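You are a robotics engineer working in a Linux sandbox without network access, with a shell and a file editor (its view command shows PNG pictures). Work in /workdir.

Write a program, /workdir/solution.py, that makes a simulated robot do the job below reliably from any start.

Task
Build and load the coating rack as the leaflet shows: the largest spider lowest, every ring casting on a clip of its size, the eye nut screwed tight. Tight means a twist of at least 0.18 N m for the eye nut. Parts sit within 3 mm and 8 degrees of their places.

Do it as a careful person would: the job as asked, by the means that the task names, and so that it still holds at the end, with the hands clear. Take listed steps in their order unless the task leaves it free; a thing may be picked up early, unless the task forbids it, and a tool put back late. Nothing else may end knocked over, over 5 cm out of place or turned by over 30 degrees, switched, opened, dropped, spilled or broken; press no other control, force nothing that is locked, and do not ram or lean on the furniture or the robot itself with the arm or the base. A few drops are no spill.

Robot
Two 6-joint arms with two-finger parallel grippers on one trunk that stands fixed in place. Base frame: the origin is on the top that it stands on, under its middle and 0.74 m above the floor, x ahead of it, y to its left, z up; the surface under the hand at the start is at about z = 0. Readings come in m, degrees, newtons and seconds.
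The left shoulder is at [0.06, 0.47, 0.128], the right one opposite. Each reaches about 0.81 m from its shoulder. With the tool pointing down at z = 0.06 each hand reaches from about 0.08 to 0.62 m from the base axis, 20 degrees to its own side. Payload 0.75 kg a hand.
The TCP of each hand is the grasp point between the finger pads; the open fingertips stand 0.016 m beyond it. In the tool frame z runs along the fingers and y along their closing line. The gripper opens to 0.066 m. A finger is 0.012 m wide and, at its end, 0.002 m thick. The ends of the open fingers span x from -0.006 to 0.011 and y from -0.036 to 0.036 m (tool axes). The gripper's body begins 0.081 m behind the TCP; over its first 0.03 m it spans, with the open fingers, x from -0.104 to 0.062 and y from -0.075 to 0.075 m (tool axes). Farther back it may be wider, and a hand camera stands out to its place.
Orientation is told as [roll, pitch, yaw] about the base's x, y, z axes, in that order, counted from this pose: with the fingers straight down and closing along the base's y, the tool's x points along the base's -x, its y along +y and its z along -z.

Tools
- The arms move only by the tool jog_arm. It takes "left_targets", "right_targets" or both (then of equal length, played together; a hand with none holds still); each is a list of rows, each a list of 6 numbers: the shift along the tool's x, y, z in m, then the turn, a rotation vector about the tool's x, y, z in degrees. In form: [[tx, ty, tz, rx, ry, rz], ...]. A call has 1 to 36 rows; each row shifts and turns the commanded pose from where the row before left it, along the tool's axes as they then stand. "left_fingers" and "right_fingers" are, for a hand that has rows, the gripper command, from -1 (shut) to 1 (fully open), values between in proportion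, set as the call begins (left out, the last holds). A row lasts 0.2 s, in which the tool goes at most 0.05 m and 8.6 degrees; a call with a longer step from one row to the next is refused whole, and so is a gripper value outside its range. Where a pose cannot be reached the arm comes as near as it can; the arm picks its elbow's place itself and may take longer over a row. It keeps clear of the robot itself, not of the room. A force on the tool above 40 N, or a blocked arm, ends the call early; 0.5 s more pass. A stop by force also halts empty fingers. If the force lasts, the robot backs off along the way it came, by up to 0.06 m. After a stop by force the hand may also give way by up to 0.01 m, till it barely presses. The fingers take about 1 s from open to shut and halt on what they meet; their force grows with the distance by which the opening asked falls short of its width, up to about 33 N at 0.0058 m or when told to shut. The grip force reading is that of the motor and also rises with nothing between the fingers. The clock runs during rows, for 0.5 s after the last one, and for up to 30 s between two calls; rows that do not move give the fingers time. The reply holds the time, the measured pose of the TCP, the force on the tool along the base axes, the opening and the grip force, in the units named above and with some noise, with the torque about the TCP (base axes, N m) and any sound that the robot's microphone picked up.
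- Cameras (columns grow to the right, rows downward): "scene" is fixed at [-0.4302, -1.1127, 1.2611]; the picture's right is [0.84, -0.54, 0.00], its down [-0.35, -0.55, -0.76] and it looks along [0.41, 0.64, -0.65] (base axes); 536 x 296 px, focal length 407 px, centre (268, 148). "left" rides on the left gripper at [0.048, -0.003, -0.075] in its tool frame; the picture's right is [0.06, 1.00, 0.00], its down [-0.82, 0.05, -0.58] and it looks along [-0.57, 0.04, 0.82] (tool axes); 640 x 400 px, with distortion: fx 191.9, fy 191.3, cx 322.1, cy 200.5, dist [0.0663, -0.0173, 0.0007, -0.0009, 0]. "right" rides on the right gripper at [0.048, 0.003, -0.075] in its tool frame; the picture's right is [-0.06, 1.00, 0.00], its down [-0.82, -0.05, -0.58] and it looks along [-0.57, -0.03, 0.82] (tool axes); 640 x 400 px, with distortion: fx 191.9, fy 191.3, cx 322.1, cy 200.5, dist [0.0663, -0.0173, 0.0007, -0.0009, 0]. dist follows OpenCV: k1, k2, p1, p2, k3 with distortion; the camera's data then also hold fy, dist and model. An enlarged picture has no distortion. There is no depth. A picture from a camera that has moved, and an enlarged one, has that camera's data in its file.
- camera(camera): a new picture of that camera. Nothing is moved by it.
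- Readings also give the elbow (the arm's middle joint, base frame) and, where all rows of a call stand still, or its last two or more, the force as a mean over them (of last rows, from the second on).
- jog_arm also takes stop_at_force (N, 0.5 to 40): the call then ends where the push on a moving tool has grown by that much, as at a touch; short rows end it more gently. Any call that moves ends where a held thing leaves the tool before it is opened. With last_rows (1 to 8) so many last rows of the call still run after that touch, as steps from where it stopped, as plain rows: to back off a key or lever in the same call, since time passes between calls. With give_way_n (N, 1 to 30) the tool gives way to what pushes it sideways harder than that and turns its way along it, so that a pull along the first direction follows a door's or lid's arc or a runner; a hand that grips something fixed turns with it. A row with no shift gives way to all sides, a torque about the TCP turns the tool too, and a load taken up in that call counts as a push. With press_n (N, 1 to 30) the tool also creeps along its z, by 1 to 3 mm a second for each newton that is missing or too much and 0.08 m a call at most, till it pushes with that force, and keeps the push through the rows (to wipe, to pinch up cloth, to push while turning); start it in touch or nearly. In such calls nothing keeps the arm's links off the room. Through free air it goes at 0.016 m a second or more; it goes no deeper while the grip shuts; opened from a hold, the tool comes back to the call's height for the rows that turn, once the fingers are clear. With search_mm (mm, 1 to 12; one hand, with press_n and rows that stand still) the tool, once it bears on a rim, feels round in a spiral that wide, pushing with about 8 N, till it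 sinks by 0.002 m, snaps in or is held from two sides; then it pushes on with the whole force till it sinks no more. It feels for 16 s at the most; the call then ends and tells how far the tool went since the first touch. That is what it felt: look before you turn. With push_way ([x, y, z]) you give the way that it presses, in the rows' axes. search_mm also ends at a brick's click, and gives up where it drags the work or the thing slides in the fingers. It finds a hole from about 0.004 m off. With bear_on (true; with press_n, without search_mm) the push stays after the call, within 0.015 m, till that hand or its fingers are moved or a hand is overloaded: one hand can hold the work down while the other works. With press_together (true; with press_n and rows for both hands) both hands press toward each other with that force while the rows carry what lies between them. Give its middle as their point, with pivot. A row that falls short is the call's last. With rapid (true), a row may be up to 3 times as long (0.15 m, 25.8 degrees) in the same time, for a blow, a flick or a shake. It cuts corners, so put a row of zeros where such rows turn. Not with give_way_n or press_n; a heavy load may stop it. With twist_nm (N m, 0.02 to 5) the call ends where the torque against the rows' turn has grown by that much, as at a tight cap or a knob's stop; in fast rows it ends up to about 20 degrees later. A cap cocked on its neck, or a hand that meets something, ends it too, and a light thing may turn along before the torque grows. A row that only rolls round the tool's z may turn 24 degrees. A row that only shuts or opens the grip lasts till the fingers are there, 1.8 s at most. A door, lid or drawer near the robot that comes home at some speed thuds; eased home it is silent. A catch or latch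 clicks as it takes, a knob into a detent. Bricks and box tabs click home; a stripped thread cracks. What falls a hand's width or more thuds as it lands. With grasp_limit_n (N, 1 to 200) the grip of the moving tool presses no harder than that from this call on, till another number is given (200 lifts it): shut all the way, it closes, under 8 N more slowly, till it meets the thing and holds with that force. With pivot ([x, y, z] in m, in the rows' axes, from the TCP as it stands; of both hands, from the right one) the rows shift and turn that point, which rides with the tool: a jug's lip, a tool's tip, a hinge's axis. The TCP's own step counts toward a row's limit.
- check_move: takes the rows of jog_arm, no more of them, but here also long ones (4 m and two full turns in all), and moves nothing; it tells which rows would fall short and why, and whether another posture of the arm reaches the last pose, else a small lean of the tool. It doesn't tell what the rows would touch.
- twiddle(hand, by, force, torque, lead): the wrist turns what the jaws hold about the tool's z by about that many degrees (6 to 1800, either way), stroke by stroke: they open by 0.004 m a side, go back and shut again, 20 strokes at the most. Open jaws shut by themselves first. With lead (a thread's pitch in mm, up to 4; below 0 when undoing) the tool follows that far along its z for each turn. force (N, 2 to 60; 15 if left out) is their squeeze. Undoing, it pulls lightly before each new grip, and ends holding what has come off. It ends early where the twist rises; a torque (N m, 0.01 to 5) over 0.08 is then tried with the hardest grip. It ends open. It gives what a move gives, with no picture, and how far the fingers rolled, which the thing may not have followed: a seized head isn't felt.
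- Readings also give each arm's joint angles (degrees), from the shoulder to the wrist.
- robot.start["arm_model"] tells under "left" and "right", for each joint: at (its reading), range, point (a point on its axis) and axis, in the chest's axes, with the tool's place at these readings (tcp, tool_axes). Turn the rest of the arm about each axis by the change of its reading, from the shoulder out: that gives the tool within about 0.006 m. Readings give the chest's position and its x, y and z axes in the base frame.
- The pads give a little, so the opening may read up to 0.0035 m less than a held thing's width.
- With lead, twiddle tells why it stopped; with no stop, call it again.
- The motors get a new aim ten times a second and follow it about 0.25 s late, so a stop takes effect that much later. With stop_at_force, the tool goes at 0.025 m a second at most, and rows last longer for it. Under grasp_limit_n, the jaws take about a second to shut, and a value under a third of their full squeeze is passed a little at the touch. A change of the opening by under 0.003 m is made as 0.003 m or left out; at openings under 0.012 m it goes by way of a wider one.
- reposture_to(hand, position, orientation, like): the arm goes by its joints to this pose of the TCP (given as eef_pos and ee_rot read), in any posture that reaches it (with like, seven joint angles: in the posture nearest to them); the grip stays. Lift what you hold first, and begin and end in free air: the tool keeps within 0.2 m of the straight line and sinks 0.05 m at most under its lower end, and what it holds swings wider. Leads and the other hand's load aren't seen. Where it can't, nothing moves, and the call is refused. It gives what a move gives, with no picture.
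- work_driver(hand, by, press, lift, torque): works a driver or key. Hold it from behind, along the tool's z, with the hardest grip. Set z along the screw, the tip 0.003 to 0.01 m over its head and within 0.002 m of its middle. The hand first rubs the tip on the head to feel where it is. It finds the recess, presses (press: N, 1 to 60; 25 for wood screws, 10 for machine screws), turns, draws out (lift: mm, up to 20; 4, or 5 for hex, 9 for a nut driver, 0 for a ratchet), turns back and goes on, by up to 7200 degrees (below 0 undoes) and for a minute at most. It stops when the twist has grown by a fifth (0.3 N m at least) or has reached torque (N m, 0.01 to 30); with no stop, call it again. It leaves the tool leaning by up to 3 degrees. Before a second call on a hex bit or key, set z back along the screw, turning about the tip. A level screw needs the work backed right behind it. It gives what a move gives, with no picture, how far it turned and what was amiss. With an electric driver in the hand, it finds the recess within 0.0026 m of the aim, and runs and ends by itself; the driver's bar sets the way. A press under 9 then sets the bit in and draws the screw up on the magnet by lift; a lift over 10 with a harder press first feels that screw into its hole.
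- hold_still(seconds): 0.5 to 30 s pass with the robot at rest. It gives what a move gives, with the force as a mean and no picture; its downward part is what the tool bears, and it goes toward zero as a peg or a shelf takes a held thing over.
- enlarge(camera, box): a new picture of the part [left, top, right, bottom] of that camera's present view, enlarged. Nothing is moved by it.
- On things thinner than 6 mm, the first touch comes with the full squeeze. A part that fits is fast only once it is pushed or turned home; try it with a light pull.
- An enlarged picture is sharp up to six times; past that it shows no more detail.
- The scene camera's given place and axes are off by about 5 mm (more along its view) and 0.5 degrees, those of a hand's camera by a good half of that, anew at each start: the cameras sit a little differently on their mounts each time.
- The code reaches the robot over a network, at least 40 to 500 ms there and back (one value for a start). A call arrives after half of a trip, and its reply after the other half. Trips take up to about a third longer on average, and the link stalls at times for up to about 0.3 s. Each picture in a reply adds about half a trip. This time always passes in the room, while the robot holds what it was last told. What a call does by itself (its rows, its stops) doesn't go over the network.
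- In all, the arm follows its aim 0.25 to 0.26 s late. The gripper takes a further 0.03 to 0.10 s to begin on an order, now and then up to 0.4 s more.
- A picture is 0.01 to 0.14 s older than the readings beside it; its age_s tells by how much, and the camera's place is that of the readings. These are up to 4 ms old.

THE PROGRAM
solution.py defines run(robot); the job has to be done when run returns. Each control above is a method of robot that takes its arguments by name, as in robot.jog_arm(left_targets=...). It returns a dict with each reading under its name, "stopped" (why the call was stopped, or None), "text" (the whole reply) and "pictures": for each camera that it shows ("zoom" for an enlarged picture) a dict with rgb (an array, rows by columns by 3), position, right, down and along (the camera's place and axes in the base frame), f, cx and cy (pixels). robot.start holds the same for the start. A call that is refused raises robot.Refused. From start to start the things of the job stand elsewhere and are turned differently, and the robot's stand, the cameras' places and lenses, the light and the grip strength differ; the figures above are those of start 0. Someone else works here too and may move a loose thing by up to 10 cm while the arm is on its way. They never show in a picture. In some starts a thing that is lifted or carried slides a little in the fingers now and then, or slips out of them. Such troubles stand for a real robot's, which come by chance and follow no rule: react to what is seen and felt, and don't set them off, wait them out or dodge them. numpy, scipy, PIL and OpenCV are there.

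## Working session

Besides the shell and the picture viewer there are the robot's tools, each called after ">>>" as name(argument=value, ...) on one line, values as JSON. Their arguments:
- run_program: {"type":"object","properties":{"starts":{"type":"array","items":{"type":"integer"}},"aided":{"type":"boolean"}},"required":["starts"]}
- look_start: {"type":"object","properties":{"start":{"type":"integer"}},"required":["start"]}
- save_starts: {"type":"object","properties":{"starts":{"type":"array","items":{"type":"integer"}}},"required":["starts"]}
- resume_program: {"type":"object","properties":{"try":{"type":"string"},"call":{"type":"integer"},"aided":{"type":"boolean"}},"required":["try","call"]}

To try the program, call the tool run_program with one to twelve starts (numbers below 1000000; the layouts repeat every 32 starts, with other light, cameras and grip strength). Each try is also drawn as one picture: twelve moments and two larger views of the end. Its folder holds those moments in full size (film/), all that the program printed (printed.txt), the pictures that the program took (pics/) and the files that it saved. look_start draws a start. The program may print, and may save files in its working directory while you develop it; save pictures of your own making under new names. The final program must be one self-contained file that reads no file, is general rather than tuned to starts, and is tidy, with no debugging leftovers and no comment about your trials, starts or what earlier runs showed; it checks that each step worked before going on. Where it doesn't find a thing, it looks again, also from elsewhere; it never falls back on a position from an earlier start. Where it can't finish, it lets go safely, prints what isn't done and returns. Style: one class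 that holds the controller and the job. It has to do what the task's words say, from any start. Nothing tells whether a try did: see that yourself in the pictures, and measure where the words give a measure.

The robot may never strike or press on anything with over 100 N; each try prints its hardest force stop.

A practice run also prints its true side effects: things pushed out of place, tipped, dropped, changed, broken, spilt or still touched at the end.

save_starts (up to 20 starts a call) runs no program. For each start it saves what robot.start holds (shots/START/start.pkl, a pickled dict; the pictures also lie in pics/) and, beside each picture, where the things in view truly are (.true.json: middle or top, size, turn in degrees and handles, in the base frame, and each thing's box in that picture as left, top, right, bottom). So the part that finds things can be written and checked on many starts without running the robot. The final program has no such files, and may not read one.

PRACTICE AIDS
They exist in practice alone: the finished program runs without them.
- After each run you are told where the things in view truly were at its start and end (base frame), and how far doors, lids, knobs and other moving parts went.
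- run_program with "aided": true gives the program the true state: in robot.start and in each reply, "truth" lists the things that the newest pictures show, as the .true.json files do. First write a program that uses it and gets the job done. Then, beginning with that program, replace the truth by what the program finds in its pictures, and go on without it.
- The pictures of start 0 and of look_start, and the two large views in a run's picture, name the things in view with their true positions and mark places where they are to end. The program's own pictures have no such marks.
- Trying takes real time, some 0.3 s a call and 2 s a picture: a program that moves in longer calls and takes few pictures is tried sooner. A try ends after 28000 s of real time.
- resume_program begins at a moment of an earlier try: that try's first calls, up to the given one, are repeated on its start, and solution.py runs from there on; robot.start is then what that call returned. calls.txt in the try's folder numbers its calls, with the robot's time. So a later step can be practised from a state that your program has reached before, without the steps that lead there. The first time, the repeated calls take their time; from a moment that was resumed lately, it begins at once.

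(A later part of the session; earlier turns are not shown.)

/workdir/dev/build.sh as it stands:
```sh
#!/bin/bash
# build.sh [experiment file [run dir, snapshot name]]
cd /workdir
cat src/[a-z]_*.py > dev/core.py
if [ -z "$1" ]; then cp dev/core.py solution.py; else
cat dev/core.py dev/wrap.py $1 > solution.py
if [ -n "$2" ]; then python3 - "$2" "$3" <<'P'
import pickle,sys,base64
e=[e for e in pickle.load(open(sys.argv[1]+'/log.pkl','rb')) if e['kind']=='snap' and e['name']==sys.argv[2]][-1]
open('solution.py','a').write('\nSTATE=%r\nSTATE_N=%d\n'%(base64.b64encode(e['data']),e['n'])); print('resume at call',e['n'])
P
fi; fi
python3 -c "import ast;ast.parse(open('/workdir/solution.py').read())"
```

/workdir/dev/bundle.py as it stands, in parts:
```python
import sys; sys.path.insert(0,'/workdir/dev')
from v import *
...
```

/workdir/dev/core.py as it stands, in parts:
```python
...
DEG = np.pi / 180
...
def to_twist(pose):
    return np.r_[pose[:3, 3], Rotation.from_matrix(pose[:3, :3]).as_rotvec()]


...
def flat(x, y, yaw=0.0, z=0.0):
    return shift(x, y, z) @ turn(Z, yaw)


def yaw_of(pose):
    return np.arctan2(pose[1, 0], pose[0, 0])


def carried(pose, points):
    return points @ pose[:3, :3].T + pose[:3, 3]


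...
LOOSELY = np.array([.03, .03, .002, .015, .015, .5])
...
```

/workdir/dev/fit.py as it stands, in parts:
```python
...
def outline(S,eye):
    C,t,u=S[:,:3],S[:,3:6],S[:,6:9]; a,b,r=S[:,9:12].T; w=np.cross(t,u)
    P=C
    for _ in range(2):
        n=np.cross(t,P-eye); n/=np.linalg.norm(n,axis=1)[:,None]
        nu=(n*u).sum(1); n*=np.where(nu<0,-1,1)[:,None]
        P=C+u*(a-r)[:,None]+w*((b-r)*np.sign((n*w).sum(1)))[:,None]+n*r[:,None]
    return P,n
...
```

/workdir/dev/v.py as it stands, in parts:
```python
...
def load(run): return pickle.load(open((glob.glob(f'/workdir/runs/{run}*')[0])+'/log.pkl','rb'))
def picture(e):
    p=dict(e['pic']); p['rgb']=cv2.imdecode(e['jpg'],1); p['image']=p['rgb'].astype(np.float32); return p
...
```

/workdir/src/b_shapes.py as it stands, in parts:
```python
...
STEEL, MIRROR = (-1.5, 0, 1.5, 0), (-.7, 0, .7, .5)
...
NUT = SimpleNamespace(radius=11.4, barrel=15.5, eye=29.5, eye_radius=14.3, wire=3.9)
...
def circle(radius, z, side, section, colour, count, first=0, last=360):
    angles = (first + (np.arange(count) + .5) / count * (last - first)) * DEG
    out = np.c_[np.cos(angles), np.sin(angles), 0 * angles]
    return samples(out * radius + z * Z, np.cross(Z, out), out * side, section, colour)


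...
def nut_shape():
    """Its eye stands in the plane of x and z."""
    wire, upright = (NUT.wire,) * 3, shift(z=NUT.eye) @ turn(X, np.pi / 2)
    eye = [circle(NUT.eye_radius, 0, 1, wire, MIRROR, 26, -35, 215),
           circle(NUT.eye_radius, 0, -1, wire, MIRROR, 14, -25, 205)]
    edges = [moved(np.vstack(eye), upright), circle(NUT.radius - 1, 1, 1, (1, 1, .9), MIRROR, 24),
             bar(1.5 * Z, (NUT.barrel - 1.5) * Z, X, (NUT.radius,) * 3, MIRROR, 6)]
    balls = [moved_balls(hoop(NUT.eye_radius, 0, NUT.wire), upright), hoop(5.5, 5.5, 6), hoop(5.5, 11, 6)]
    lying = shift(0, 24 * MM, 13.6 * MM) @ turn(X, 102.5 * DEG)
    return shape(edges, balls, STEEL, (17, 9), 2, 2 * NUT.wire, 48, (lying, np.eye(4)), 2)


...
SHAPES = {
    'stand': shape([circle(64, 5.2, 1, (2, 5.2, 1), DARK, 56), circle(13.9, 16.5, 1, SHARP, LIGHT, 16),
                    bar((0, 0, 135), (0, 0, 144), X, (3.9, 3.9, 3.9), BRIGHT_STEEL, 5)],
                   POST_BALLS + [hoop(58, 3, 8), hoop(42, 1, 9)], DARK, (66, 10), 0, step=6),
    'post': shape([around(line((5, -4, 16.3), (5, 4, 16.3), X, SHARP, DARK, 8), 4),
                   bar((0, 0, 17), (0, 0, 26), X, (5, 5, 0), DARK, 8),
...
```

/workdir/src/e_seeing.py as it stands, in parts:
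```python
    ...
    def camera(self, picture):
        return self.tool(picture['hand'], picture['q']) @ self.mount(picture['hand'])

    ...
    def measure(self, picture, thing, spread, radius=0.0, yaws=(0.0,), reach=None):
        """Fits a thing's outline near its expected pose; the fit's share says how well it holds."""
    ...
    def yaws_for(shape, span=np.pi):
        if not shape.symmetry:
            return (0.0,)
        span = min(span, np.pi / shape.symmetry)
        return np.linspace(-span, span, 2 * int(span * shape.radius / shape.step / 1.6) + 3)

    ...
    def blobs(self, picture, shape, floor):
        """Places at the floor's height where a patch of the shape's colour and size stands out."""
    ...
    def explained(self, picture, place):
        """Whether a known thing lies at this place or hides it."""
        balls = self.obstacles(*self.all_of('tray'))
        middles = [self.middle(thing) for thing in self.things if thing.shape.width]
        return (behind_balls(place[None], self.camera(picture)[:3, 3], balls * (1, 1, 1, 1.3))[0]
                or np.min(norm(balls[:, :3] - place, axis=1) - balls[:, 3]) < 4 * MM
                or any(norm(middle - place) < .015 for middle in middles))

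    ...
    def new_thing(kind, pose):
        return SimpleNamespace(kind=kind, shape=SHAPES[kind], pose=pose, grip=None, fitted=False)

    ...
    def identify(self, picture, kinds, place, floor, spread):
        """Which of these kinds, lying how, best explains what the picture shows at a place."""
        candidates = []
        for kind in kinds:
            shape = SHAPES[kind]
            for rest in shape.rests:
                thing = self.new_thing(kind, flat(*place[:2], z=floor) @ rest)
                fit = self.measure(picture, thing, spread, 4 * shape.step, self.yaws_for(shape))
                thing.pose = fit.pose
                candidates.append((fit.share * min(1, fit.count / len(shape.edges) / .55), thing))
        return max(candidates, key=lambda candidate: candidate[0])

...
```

>>> run_program(starts=[4,11,7,13,23,31])

```text
start 4: the program ran to its end; ended at 263 s after 132 calls; force stops 0; side effects: none; picture: runs/015_start4/film.png
truly, at the start (base frame, m): spacer middle [0.437, -0.488, 0.008], turned -90.0 degrees; large spider middle [0.285, -0.375, 0.01], turned -45.0 degrees; large ring casting middle [0.132, 0.214, 0.023], turned 28.0 degrees; large ring casting middle [0.163, 0.156, 0.023], turned 28.0 degrees; large ring casting middle [0.193, 0.097, 0.023], turned 28.0 degrees; large ring casting middle [0.224, 0.039, 0.023], turned 28.0 degrees; spacer middle [0.439, -0.538, 0.008], turned -79.0 degrees; medium spider middle [0.27, -0.545, 0.01], turned -45.0 degrees; medium ring casting middle [0.201, 0.25, 0.023], turned 28.0 degrees; medium ring casting middle [0.232, 0.192, 0.023], turned 28.0 degrees; medium ring casting middle [0.263, 0.133, 0.023], turned 28.0 degrees; medium ring casting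 middle [0.293, 0.075, 0.023], turned 28.0 degrees; spacer middle [0.472, -0.61, 0.008], turned 11.0 degrees; small spider middle [0.475, -0.352, 0.01], turned -43.0 degrees; small ring casting middle [0.261, 0.282, 0.023], turned 28.0 degrees; small ring casting middle [0.292, 0.223, 0.023], turned 28.0 degrees
truly, at the end (base frame, m): spacer middle [0.437, -0.488, 0.008], turned -90.0 degrees; large spider middle [0.285, -0.375, 0.01], turned -45.0 degrees; large ring casting middle [0.132, 0.214, 0.023], turned 28.0 degrees; large ring casting middle [0.163, 0.156, 0.023], turned 28.0 degrees; large ring casting middle [0.193, 0.097, 0.023], turned 28.0 degrees; large ring casting middle [0.224, 0.039, 0.023], turned 28.0 degrees; spacer middle [0.439, -0.538, 0.008], turned -79.0 degrees; medium spider middle [0.27, -0.545, 0.01], turned -45.0 degrees; medium ring casting middle [0.201, 0.25, 0.023], turned 28.0 degrees; medium ring casting middle [0.232, 0.192, 0.023], turned 28.0 degrees; medium ring casting middle [0.263, 0.133, 0.023], turned 28.0 degrees; medium ring casting middle [0.293, 0.075, 0.023], turned 28.0 degrees; spacer middle [0.472, -0.61, 0.008], turned 11.0 degrees; small spider middle [0.475, -0.352, 0.01], turned -43.0 degrees; small ring casting middle [0.261, 0.282, 0.023], turned 28.0 degrees; small ring casting middle [0.292, 0.223, 0.023], turned 28.0 degrees
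stand [ 314 -140] -1; leaflet [471  -9] -0; nut [ 466 -695] 17 23 [np.float64(1.0), np.float64(1.0), np.float64(1.0), np.float64(1.0)]
cpu 21 calls 132

start 11: the program ran to its end; ended at 230 s after 120 calls; force stops 0; side effects: none; picture: runs/015_start11/film.png
truly, at the start (base frame, m): spacer middle [0.427, -0.327, 0.008], turned -91.0 degrees; large spider middle [0.285, -0.225, 0.01], turned -45.0 degrees; large ring casting middle [0.255, 0.439, 0.023], turned -10.0 degrees; large ring casting middle [0.243, 0.374, 0.023], turned -10.0 degrees; large ring casting middle [0.232, 0.309, 0.023], turned -10.0 degrees; large ring casting middle [0.221, 0.244, 0.023], turned -10.0 degrees; spacer middle [0.395, -0.383, 0.008], turned -90.0 degrees; medium spider middle [0.27, -0.395, 0.01], turned -45.0 degrees; medium ring casting middle [0.332, 0.426, 0.023], turned -10.0 degrees; medium ring casting middle [0.32, 0.361, 0.023], turned -10.0 degrees; medium ring casting middle [0.309, 0.296, 0.023], turned -10.0 degrees; medium ring casting middle [0.298, 0.231, 0.023], turned -10.0 degrees; spacer middle [0.422, -0.55, 0.008], turned 75.0 degrees; small spider middle [0.445, -0.205, 0.01], turned -45.0 degrees; small ring casting middle [0.399, 0.414, 0.023], turned -10.0 degrees; small ring casting middle [0.387, 0.349, 0.023], turned -10.0 degrees
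truly, at the end (base frame, m): spacer middle [0.427, -0.327, 0.008], turned -91.0 degrees; large spider middle [0.285, -0.225, 0.01], turned -45.0 degrees; large ring casting middle [0.255, 0.439, 0.023], turned -10.0 degrees; large ring casting middle [0.243, 0.374, 0.023], turned -10.0 degrees; large ring casting middle [0.232, 0.309, 0.023], turned -10.0 degrees; large ring casting middle [0.221, 0.244, 0.023], turned -10.0 degrees; spacer middle [0.395, -0.383, 0.008], turned -90.0 degrees; medium spider middle [0.27, -0.395, 0.01], turned -45.0 degrees; medium ring casting middle [0.332, 0.426, 0.023], turned -10.0 degrees; medium ring casting middle [0.32, 0.361, 0.023], turned -10.0 degrees; medium ring casting middle [0.309, 0.296, 0.023], turned -10.0 degrees; medium ring casting middle [0.298, 0.231, 0.023], turned -10.0 degrees; spacer middle [0.422, -0.55, 0.008], turned 75.0 degrees; small spider middle [0.445, -0.205, 0.01], turned -45.0 degrees; small ring casting middle [0.399, 0.414, 0.023], turned -10.0 degrees; small ring casting middle [0.387, 0.349, 0.023], turned -10.0 degrees
stand [313  11] 1; leaflet [507  40] -1; nut [ 438 -432] 86 23 [np.float64(1.0), np.float64(1.0), np.float64(1.0), np.float64(1.0)]
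cpu 15 calls 120

start 7: the program ran to its end; ended at 268 s after 118 calls; force stops 0; side effects: none; picture: runs/015_start7/film.png
truly, at the start (base frame, m): spacer middle [0.411, -0.5, 0.008], turned -77.0 degrees; large spider middle [0.285, -0.375, 0.01], turned -45.0 degrees; large ring casting middle [0.128, 0.227, 0.023], turned -3.0 degrees; large ring casting middle [0.124, 0.161, 0.023], turned -3.0 degrees; large ring casting middle [0.121, 0.096, 0.023], turned -3.0 degrees; large ring casting middle [0.117, 0.03, 0.023], turned -3.0 degrees; spacer middle [0.466, -0.587, 0.008], turned -82.0 degrees; medium spider middle [0.241, -0.528, 0.01], turned -52.0 degrees; medium ring casting middle [0.206, 0.223, 0.023], turned -3.0 degrees; medium ring casting middle [0.202, 0.157, 0.023], turned -3.0 degrees; medium ring casting middle [0.198, 0.091, 0.023], turned -3.0 degrees; medium ring casting middle [0.195, 0.025, 0.023], turned -3.0 degrees; spacer middle [0.439, -0.629, 0.008], turned -95.0 degrees; small spider middle [0.445, -0.355, 0.01], turned -45.0 degrees; small ring casting middle [0.274, 0.218, 0.023], turned -3.0 degrees; small ring casting middle [0.27, 0.153, 0.023], turned -3.0 degrees
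truly, at the end (base frame, m): spacer middle [0.411, -0.5, 0.008], turned -77.0 degrees; large spider middle [0.285, -0.375, 0.01], turned -45.0 degrees; large ring casting middle [0.128, 0.227, 0.023], turned -3.0 degrees; large ring casting middle [0.124, 0.161, 0.023], turned -3.0 degrees; large ring casting middle [0.121, 0.096, 0.023], turned -3.0 degrees; large ring casting middle [0.117, 0.03, 0.023], turned -3.0 degrees; spacer middle [0.466, -0.587, 0.008], turned -82.0 degrees; medium spider middle [0.241, -0.528, 0.01], turned -52.0 degrees; medium ring casting middle [0.206, 0.223, 0.023], turned -3.0 degrees; medium ring casting middle [0.202, 0.157, 0.023], turned -3.0 degrees; medium ring casting middle [0.198, 0.091, 0.023], turned -3.0 degrees; medium ring casting middle [0.195, 0.025, 0.023], turned -3.0 degrees; spacer middle [0.439, -0.629, 0.008], turned -95.0 degrees; small spider middle [0.445, -0.355, 0.01], turned -45.0 degrees; small ring casting middle [0.274, 0.218, 0.023], turned -3.0 degrees; small ring casting middle [0.27, 0.153, 0.023], turned -3.0 degrees
stand [ 310 -146] -3; leaflet [466 -89] -0; nut [ 450 -544] 81 23 [np.float64(1.0), np.float64(1.0), np.float64(1.0), np.float64(1.0)]
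cpu 22 calls 118

start 13: the program ran to its end; ended at 295 s after 136 calls; force stops 0; side effects: none; picture: runs/015_start13/film.png
truly, at the start (base frame, m): spacer middle [0.438, -0.159, 0.008], turned -161.0 degrees; large spider middle [0.276, -0.374, 0.01], turned -49.0 degrees; large ring casting middle [0.199, 0.3, 0.023], turned -21.0 degrees; large ring casting middle [0.175, 0.239, 0.023], turned -21.0 degrees; large ring casting middle [0.151, 0.178, 0.023], turned -21.0 degrees; large ring casting middle [0.127, 0.116, 0.023], turned -21.0 degrees; spacer middle [0.457, -0.537, 0.008], turned 35.0 degrees; medium spider middle [0.276, -0.572, 0.01], turned -44.0 degrees; medium ring casting middle [0.272, 0.272, 0.023], turned -21.0 degrees; medium ring casting middle [0.247, 0.21, 0.023], turned -21.0 degrees; medium ring casting middle [0.223, 0.149, 0.023], turned -21.0 degrees; medium ring casting middle [0.199, 0.087, 0.023], turned -21.0 degrees; spacer middle [0.462, -0.713, 0.008], turned -23.0 degrees; small spider middle [0.445, -0.355, 0.01], turned -45.0 degrees; small ring casting middle [0.335, 0.247, 0.023], turned -21.0 degrees; small ring casting middle [0.311, 0.185, 0.023], turned -21.0 degrees
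truly, at the end (base frame, m): large spider middle [0.276, -0.374, 0.01], turned -49.0 degrees; large ring casting middle [0.199, 0.3, 0.023], turned -21.0 degrees; large ring casting middle [0.175, 0.239, 0.023], turned -21.0 degrees; large ring casting middle [0.151, 0.178, 0.023], turned -21.0 degrees; large ring casting middle [0.127, 0.116, 0.023], turned -21.0 degrees; spacer middle [0.457, -0.537, 0.008], turned 35.0 degrees; medium spider middle [0.276, -0.572, 0.01], turned -44.0 degrees; medium ring casting middle [0.272, 0.272, 0.023], turned -21.0 degrees; medium ring casting middle [0.247, 0.21, 0.023], turned -21.0 degrees; medium ring casting middle [0.223, 0.149, 0.023], turned -21.0 degrees; medium ring casting middle [0.199, 0.087, 0.023], turned -21.0 degrees; spacer middle [0.462, -0.713, 0.008], turned -23.0 degrees; small spider middle [0.445, -0.355, 0.01], turned -45.0 degrees; small ring casting middle [0.335, 0.247, 0.023], turned -21.0 degrees; small ring casting middle [0.311, 0.185, 0.023], turned -21.0 degrees; brass collar middle [0.466, -0.488, 0.005], turned -88.0 degrees
stand [ 306 -142] -1; leaflet [ 510 -112] -1 22 [np.float64(1.0), np.float64(1.0), np.float64(1.0), np.float64(1.0)]
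Traceback (most recent call last):
  File "solution.py", line 1070, in run
    try: experiment(b)
         ~~~~~~~~~~^^^
  File "solution.py", line 1075, in experiment
    try: b.survey()
         ~~~~~~~~^^
  File "solution.py", line 1017, in survey
    self.search(HANDS[::-1], {SPIDERS: 3, ('collar',): 1, ('spacer',): 3, ('nut',): 1})
    ~~~~~~~~~~~^^^^^^^^^^^^^^^^^^^^^^^^^^^^^^^^^^^^^^^^^^^^^^^^^^^^^^^^^^^^^^^^^^^^^^^^
  File "solution.py", line 865, in search
    raise RuntimeError(f'could not find every {" or ".join(kinds)}')
RuntimeError: could not find every nut
cpu 20 calls 136

start 23: the program ran to its end; ended at 263 s after 115 calls; force stops 0; side effects: none; picture: runs/015_start23/film.png
truly, at the start (base frame, m): spacer middle [0.407, -0.287, 0.008], turned -103.0 degrees; large spider middle [0.285, -0.175, 0.01], turned -45.0 degrees; large ring casting middle [0.213, 0.401, 0.023], turned 1.0 degrees; large ring casting middle [0.213, 0.335, 0.023], turned 1.0 degrees; large ring casting middle [0.214, 0.269, 0.023], turned 1.0 degrees; large ring casting middle [0.215, 0.203, 0.023], turned 1.0 degrees; spacer middle [0.644, -0.229, 0.008], turned 118.0 degrees; medium spider middle [0.239, -0.318, 0.01], turned -39.0 degrees; medium ring casting middle [0.291, 0.402, 0.023], turned 1.0 degrees; medium ring casting middle [0.291, 0.336, 0.023], turned 1.0 degrees; medium ring casting middle [0.292, 0.27, 0.023], turned 1.0 degrees; medium ring casting middle [0.293, 0.204, 0.023], turned 1.0 degrees; spacer middle [0.466, -0.442, 0.008], turned -150.0 degrees; small spider middle [0.445, -0.155, 0.01], turned -45.0 degrees; small ring casting middle [0.359, 0.403, 0.023], turned 1.0 degrees; small ring casting middle [0.359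, 0.337, 0.023], turned 1.0 degrees
truly, at the end (base frame, m): spacer middle [0.407, -0.287, 0.008], turned -103.0 degrees; large spider middle [0.285, -0.175, 0.01], turned -45.0 degrees; large ring casting middle [0.213, 0.401, 0.023], turned 1.0 degrees; large ring casting middle [0.213, 0.335, 0.023], turned 1.0 degrees; large ring casting middle [0.214, 0.269, 0.023], turned 1.0 degrees; large ring casting middle [0.215, 0.203, 0.023], turned 1.0 degrees; spacer middle [0.644, -0.229, 0.008], turned 118.0 degrees; medium spider middle [0.239, -0.318, 0.01], turned -39.0 degrees; medium ring casting middle [0.291, 0.402, 0.023], turned 1.0 degrees; medium ring casting middle [0.291, 0.336, 0.023], turned 1.0 degrees; medium ring casting middle [0.292, 0.27, 0.023], turned 1.0 degrees; medium ring casting middle [0.293, 0.204, 0.023], turned 1.0 degrees; spacer middle [0.466, -0.442, 0.008], turned -150.0 degrees; small spider middle [0.445, -0.155, 0.01], turned -45.0 degrees; small ring casting middle [0.359, 0.403, 0.023], turned 1.0 degrees; small ring casting middle [0.359, 0.337, 0.023], turned 1.0 degrees
stand [308  62] 1; leaflet [486  78] 4; nut [ 481 -330] 79 23 [np.float64(1.0), np.float64(1.0), np.float64(1.0), np.float64(1.0)]
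cpu 18 calls 115

start 31: the program ran to its end; ended at 300 s after 151 calls; force stops 0; side effects: none; picture: runs/015_start31/film.png
truly, at the start (base frame, m): spacer middle [0.467, -0.047, 0.008], turned -80.0 degrees; large spider middle [0.285, -0.075, 0.01], turned -45.0 degrees; large ring casting middle [0.265, 0.533, 0.023], turned 6.0 degrees; large ring casting middle [0.273, 0.468, 0.023], turned 6.0 degrees; large ring casting middle [0.28, 0.402, 0.023], turned 6.0 degrees; large ring casting middle [0.287, 0.336, 0.023], turned 6.0 degrees; spacer middle [0.39, -0.247, 0.008], turned -93.0 degrees; medium spider middle [0.196, -0.276, 0.01], turned -55.0 degrees; medium ring casting middle [0.343, 0.542, 0.023], turned 6.0 degrees; medium ring casting middle [0.35, 0.476, 0.023], turned 6.0 degrees; medium ring casting middle [0.357, 0.41, 0.023], turned 6.0 degrees; medium ring casting middle [0.365, 0.345, 0.023], turned 6.0 degrees; spacer middle [0.405, -0.293, 0.008], turned -156.0 degrees; small spider middle [0.587, -0.071, 0.01], turned -67.0 degrees; small ring casting middle [0.418, 0.483, 0.023], turned 6.0 degrees; small ring casting middle [0.425, 0.418, 0.023], turned 6.0 degrees
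truly, at the end (base frame, m): large spider middle [0.285, -0.075, 0.01], turned -45.0 degrees; large ring casting middle [0.265, 0.533, 0.023], turned 6.0 degrees; large ring casting middle [0.273, 0.468, 0.023], turned 6.0 degrees; large ring casting middle [0.28, 0.402, 0.023], turned 6.0 degrees; large ring casting middle [0.287, 0.336, 0.023], turned 6.0 degrees; spacer middle [0.39, -0.247, 0.008], turned -93.0 degrees; medium spider middle [0.196, -0.276, 0.01], turned -55.0 degrees; medium ring casting middle [0.343, 0.542, 0.023], turned 6.0 degrees; medium ring casting middle [0.35, 0.476, 0.023], turned 6.0 degrees; medium ring casting middle [0.357, 0.41, 0.023], turned 6.0 degrees; medium ring casting middle [0.365, 0.345, 0.023], turned 6.0 degrees; small spider middle [0.587, -0.071, 0.01], turned -67.0 degrees; small ring casting middle [0.411, 0.549, 0.023], turned 6.0 degrees; small ring casting middle [0.418, 0.483, 0.023], turned 6.0 degrees; small ring casting middle [0.425, 0.418, 0.023], turned 6.0 degrees; small ring casting middle [0.432, 0.352, 0.023], turned 6.0 degrees
stand [317 161] 2; leaflet [517 266] -0 22 [np.float64(1.0), np.float64(1.0), np.float64(1.0), np.float64(1.0)]
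Traceback (most recent call last):
  File "solution.py", line 1070, in run
    try: experiment(b)
         ~~~~~~~~~~^^^
  File "solution.py", line 1075, in experiment
    try: b.survey()
         ~~~~~~~~^^
  File "solution.py", line 1017, in survey
    self.search(HANDS[::-1], {SPIDERS: 3, ('collar',): 1, ('spacer',): 3, ('nut',): 1})
    ~~~~~~~~~~~^^^^^^^^^^^^^^^^^^^^^^^^^^^^^^^^^^^^^^^^^^^^^^^^^^^^^^^^^^^^^^^^^^^^^^^^
  File "solution.py", line 865, in search
    raise RuntimeError(f'could not find every {" or ".join(kinds)}')
RuntimeError: could not find every nut
cpu 22 calls 151
```

```bash
cd /workdir && for r in 015_start13 015_start31; do python3 dev/v.py $r list | grep -E "nut" | cut -c1-110 | head -12; done; python3 dev/v.py 015_start11 list | grep -E "post|leaf" | cut -c1-100
```

```text
94 r full small spider 0.97 148 (437,-361,-0); spacer 0.77 37 (445,-720,0); nut 0.71 12 (621,-626,0)
99 r full nut 0.49 23 (334,-313,0); nut 0.36 12 (326,-285,14); nut 0.36 27 (210,-835,14)
101 r full nut 0.51 39 (482,-600,14); nut 0.50 17 (456,-326,0); nut 0.49 37 (503,-559,13)
103 r full nut 0.62 16 (517,-563,0); nut 0.54 20 (673,333,-0); nut 0.49 23 (678,345,14)
105 r full nut 0.72 49 (457,-615,-0); nut 0.68 52 (472,-594,13); nut 0.68 52 (510,-552,14)
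106 r z5.9 nut 0.58 44 (474,-595,12); nut 0.42 28 (455,-616,-0)
107 r z5.9 nut 0.39 30 (642,-578,13); nut 0.18 12 (646,-603,-0)
108 r z5.8 nut 0.41 31 (510,-554,13); nut 0.39 23 (518,-564,0)
109 r z5.8 nut 0.46 29 (537,-598,-0); nut 0.37 28 (530,-582,13)
111 r full nut 0.50 15 (160,435,0); nut 0.38 25 (140,-494,0); nut 0.31 13 (249,40,-0)
113 r full nut 0.65 37 (464,-623,-0); nut 0.62 47 (627,-580,14); nut 0.58 44 (532,-582,14)
114 r z6.0 nut 0.67 40 (460,-621,-0); nut 0.43 29 (487,-602,12)
102 r z5.8 nut 0.37 24 (532,-254,-0); nut 0.28 21 (520,-248,13)
104 r full spacer 0.73 35 (412,-292,-0); collar 0.62 30 (476,-244,-0); nut 0.60 36 (538,-253,0)
108 r full nut 0.63 48 (652,-259,14); nut 0.58 11 (364,-303,0); nut 0.53 34 (556,-306,0)
109 r z6.0 nut 0.46 35 (651,-258,15); nut 0.34 23 (658,-276,-1)
111 r full nut 0.59 45 (531,-248,14); nut 0.59 45 (640,-235,14); nut 0.58 44 (641,-274,14)
112 r z6.0 nut 0.39 30 (545,-276,13); nut 0.36 23 (560,-300,-0)
113 r z6.0 nut 0.42 32 (540,-245,13); nut 0.37 23 (540,-277,1)
114 r z5.9 nut 0.37 25 (674,-263,13); nut 0.35 23 (653,-288,0)
115 r z5.9 nut 0.33 25 (647,-235,13); nut 0.22 15 (654,-244,0)
117 r full nut 0.70 26 (356,308,14); nut 0.67 51 (531,-245,13); nut 0.59 38 (533,-255,0)
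118 r z5.9 nut 0.41 31 (531,-249,12); nut 0.37 24 (542,-257,-0)
120 r full nut 0.79 46 (362,-303,0); nut 0.54 36 (366,-279,14); nut 0.45 15 (722,-282,14)
83 l full leaflet 1.00 39 (507,40,2)
85 l z5.9 post 0.93 57 (314,12,0)
87 l z6.0 post 0.91 52 (313,11,0)
89 l z5.9 post 0.90 52 (312,11,-0)
```

```bash
cd /workdir && python3 dev/v.py 015_start13 105,106,114 3 .9; cp view/a.png view/b.png; python3 dev/v.py 015_start31 list 120:152 | grep nut | cut -c1-100;  python3 dev/v.py 015_start31 104,120,121 3 .9; python3 -c "
import cv2,numpy as np
cv2.imwrite('view/a.png',np.vstack([cv2.imread('view/b.png'),cv2.imread('view/a.png')]))"
```

```text
120 r full nut 0.79 46 (362,-303,0); nut 0.54 36 (366,-279,14); nut 0.45 15 (722,-282,14)
121 r z5.9 nut 0.44 28 (362,-304,-0); nut 0.18 12 (365,-285,13)
123 r full nut 0.71 53 (671,-267,13); nut 0.68 50 (653,-233,13); nut 0.61 46 (541,-239,14)
124 r z5.9 nut 0.47 36 (524,-244,13); nut 0.39 25 (535,-256,1)
125 r z6.0 nut 0.49 36 (663,-267,14); nut 0.21 14 (674,-285,0)
126 r z6.0 nut 0.44 33 (661,-231,14); nut 0.34 23 (665,-241,-0)
128 r full nut 0.72 48 (671,-242,14); nut 0.65 48 (645,-230,13); nut 0.54 36 (550,-273,13)
129 r z5.9 nut 0.40 27 (658,-238,14); nut 0.28 19 (662,-260,0)
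130 r z5.9 nut 0.36 27 (645,-232,14); nut 0.21 13 (666,-237,-0)
132 r full nut 0.64 38 (363,-302,0); nut 0.56 24 (435,322,14); nut 0.56 20 (599,779,-0)
133 r z6.1 nut 0.60 31 (369,-308,0); nut 0.26 20 (376,-271,13)
136 l full nut 0.68 13 (371,-314,-0); nut 0.59 26 (366,-282,13); nut 0.41 17 (151,508,-0)
138 l full nut 0.37 20 (628,-28,14); nut 0.35 22 (251,-323,-0); nut 0.33 24 (244,-300,14)
140 l full nut 0.75 18 (747,601,14); nut 0.70 14 (579,-7,0); nut 0.68 13 (578,755,-0)
142 l full nut 0.82 51 (368,-298,0); nut 0.61 23 (169,-470,0); nut 0.50 18 (168,-416,14)
143 l z5.9 nut 0.66 41 (368,-295,0); nut 0.37 28 (364,-284,14)
145 l full nut 0.82 23 (573,747,14); nut 0.65 41 (539,-246,-0); nut 0.59 45 (527,-241,14)
146 l z5.9 nut 0.52 38 (541,-228,14); nut 0.45 30 (542,-256,-0)
148 l full nut 0.44 33 (615,582,14); nut 0.43 33 (661,598,14); nut 0.32 17 (263,307,14)
150 l full nut 0.61 40 (671,637,-0); nut 0.54 41 (582,710,13); nut 0.51 34 (704,658,14)
151 l z5.9 nut 0.28 18 (669,636,0); nut 0.21 16 (640,632,14)
```

View /workdir/view/a.png

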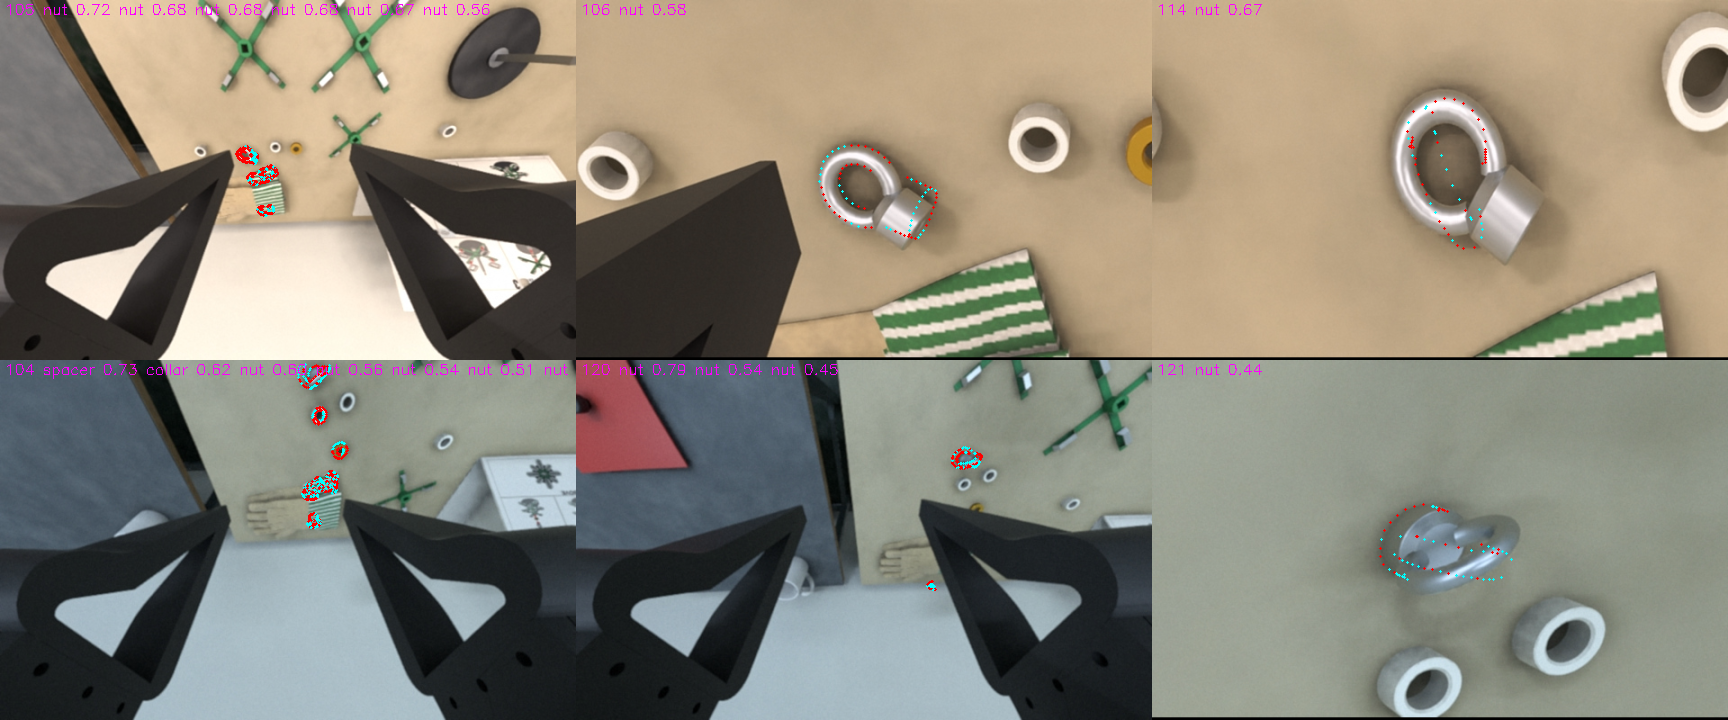

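```bash
cd /workdir && python3 - <<'E'
s=open('src/b_shapes.py').read()
s=s.replace("return shape(edges, balls, STEEL, (17, 9), 2, 2 * NUT.wire, 48, (lying, np.eye(4)), 2)","return shape(edges, balls, STEEL, (17, 12), 1, 2 * NUT.wire, 48, (lying, np.eye(4)), 1.6)")
open('src/b_shapes.py','w').write(s)
s=open('src/e_seeing.py').read()
s=s.replace("""        candidates = []
        for kind in kinds:
            shape = SHAPES[kind]
            for rest in shape.rests:
                thing = self.new_thing(kind, flat(*place[:2], z=floor) @ rest)
                fit = self.measure(picture, thing, spread, 4 * shape.step, self.yaws_for(shape))
""","""        candidates, sight = [], place - self.camera(picture)[:3, 3]
        for kind in kinds:
            shape = SHAPES[kind]
            for rest in shape.rests:
                height = floor + carried(rest, shape.height / 2 * Z)[2]
                middle = place + sight * (height - place[2]) / sight[2]
                thing = self.new_thing(kind, flat(*middle[:2], z=floor) @ rest)
                fit = self.measure(picture, thing, spread, 5.5 * shape.step, self.yaws_for(shape))
""")
open('src/e_seeing.py','w').write(s)
E
dev/build.sh
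cat > dev/off.py <<'E'
"""offline helper: a builder restored from a run's snapshot"""
import sys,zlib; sys.path.insert(0,'/workdir/dev')
from v import *
from core import *
np.set_printoptions(precision=2,suppress=True,linewidth=170)
def tw(T): return to_twist(T)*[1e3,1e3,1e3,57.3,57.3,57.3]
def builder(run,name='found',cls=RackBuilder):
    L=load(run); e=[e for e in L if e['kind']=='snap' and (name is None or e['name']==name)][-1]
    b=cls.__new__(cls); b.__dict__.update(pickle.loads(zlib.decompress(e['data'])))
    for t in b.things: t.shape=SHAPES[t.kind]
    return b,{e['n']:e for e in L if e['kind']=='pic'},L
def draw(pic,*fits,sc=.7,txt=''):
    im=cv2.resize(cv2.resize(pic['rgb'][:,:,::-1],(640,400)),None,fx=sc,fy=sc,interpolation=cv2.INTER_AREA)
    for f in fits:
        if f.count:
            for u,g in zip(f.outline.uv,f.good): cv2.circle(im,tuple(np.round((u*[640/pic['rgb'].shape[1],400/pic['rgb'].shape[0]]+.5)*sc-.5).astype(int).tolist()),1,(0,0,255) if g else (255,255,0),-1)
        txt+=' %.2f'%f.share
    cv2.putText(im,txt,(4,14),0,0.5,(255,0,255),1); return im
def sheet(ims,cols=4,out='/workdir/view/a.png'):
    ims=list(ims)
    while len(ims)%cols: ims.append(ims[0]*0)
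    cv2.imwrite(out,np.vstack([np.hstack(ims[i:i+cols]) for i in range(0,len(ims),cols)]))
E
python3 - <<'E'
import sys; sys.path.insert(0,'/workdir/dev')
from off import *
import time
ims=[]
for run,ns,c in (('015_start13',(105,106,113,114),(.465,-.615)),('015_start31',(104,120,121,132,133,142,143),(.365,-.3))):
    b,P,L=builder(run)
    for n in ns:
        pic=picture(P[n]); t=time.time()
        if 'dist' in pic:
            bl=[p for p in b.blobs(pic,SHAPES['nut'],0) if not b.explained(pic,p)]; d=[norm(p[:2]-c) for p in bl]; k=int(np.argmin(d)); place=bl[k]
        else: k=-1; place=b.middle(th)
        sh,th=b.identify(pic,('nut',),place,0,LOOSELY); f=b.measure(pic,th,LOOSELY)
        print(n,k,round(sh,2),b.middle(th)*1e3,round(yaw_of(th.pose)/DEG),round(time.time()-t,1)); ims.append(draw(pic,f,txt=str(n)))
sheet(ims)
E
```

```text
105 1 0.68 [ 465.44 -616.48    8.19] -17 0.2
106 -1 0.59 [ 464.97 -616.52    8.13] -31 0.1
113 0 0.41 [ 464.   -622.74   23.98] 53 0.2
114 -1 0.53 [ 467.6  -616.23    7.55] -38 0.1
104 0 0.28 [ 354.98 -306.09    8.49] 19 0.2
120 0 0.76 [ 361.87 -302.99   23.88] -63 0.2
121 -1 0.26 [ 362.19 -306.13   23.99] 74 0.1
132 4 0.67 [ 363.51 -301.82   24.14] 134 0.2
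133 -1 0.3 [ 363.06 -298.87   23.7 ] 130 0.1
142 7 0.81 [ 368.32 -298.11   24.27] -56 0.2
143 -1 0.84 [ 368.13 -297.08   24.56] 122 0.1
```

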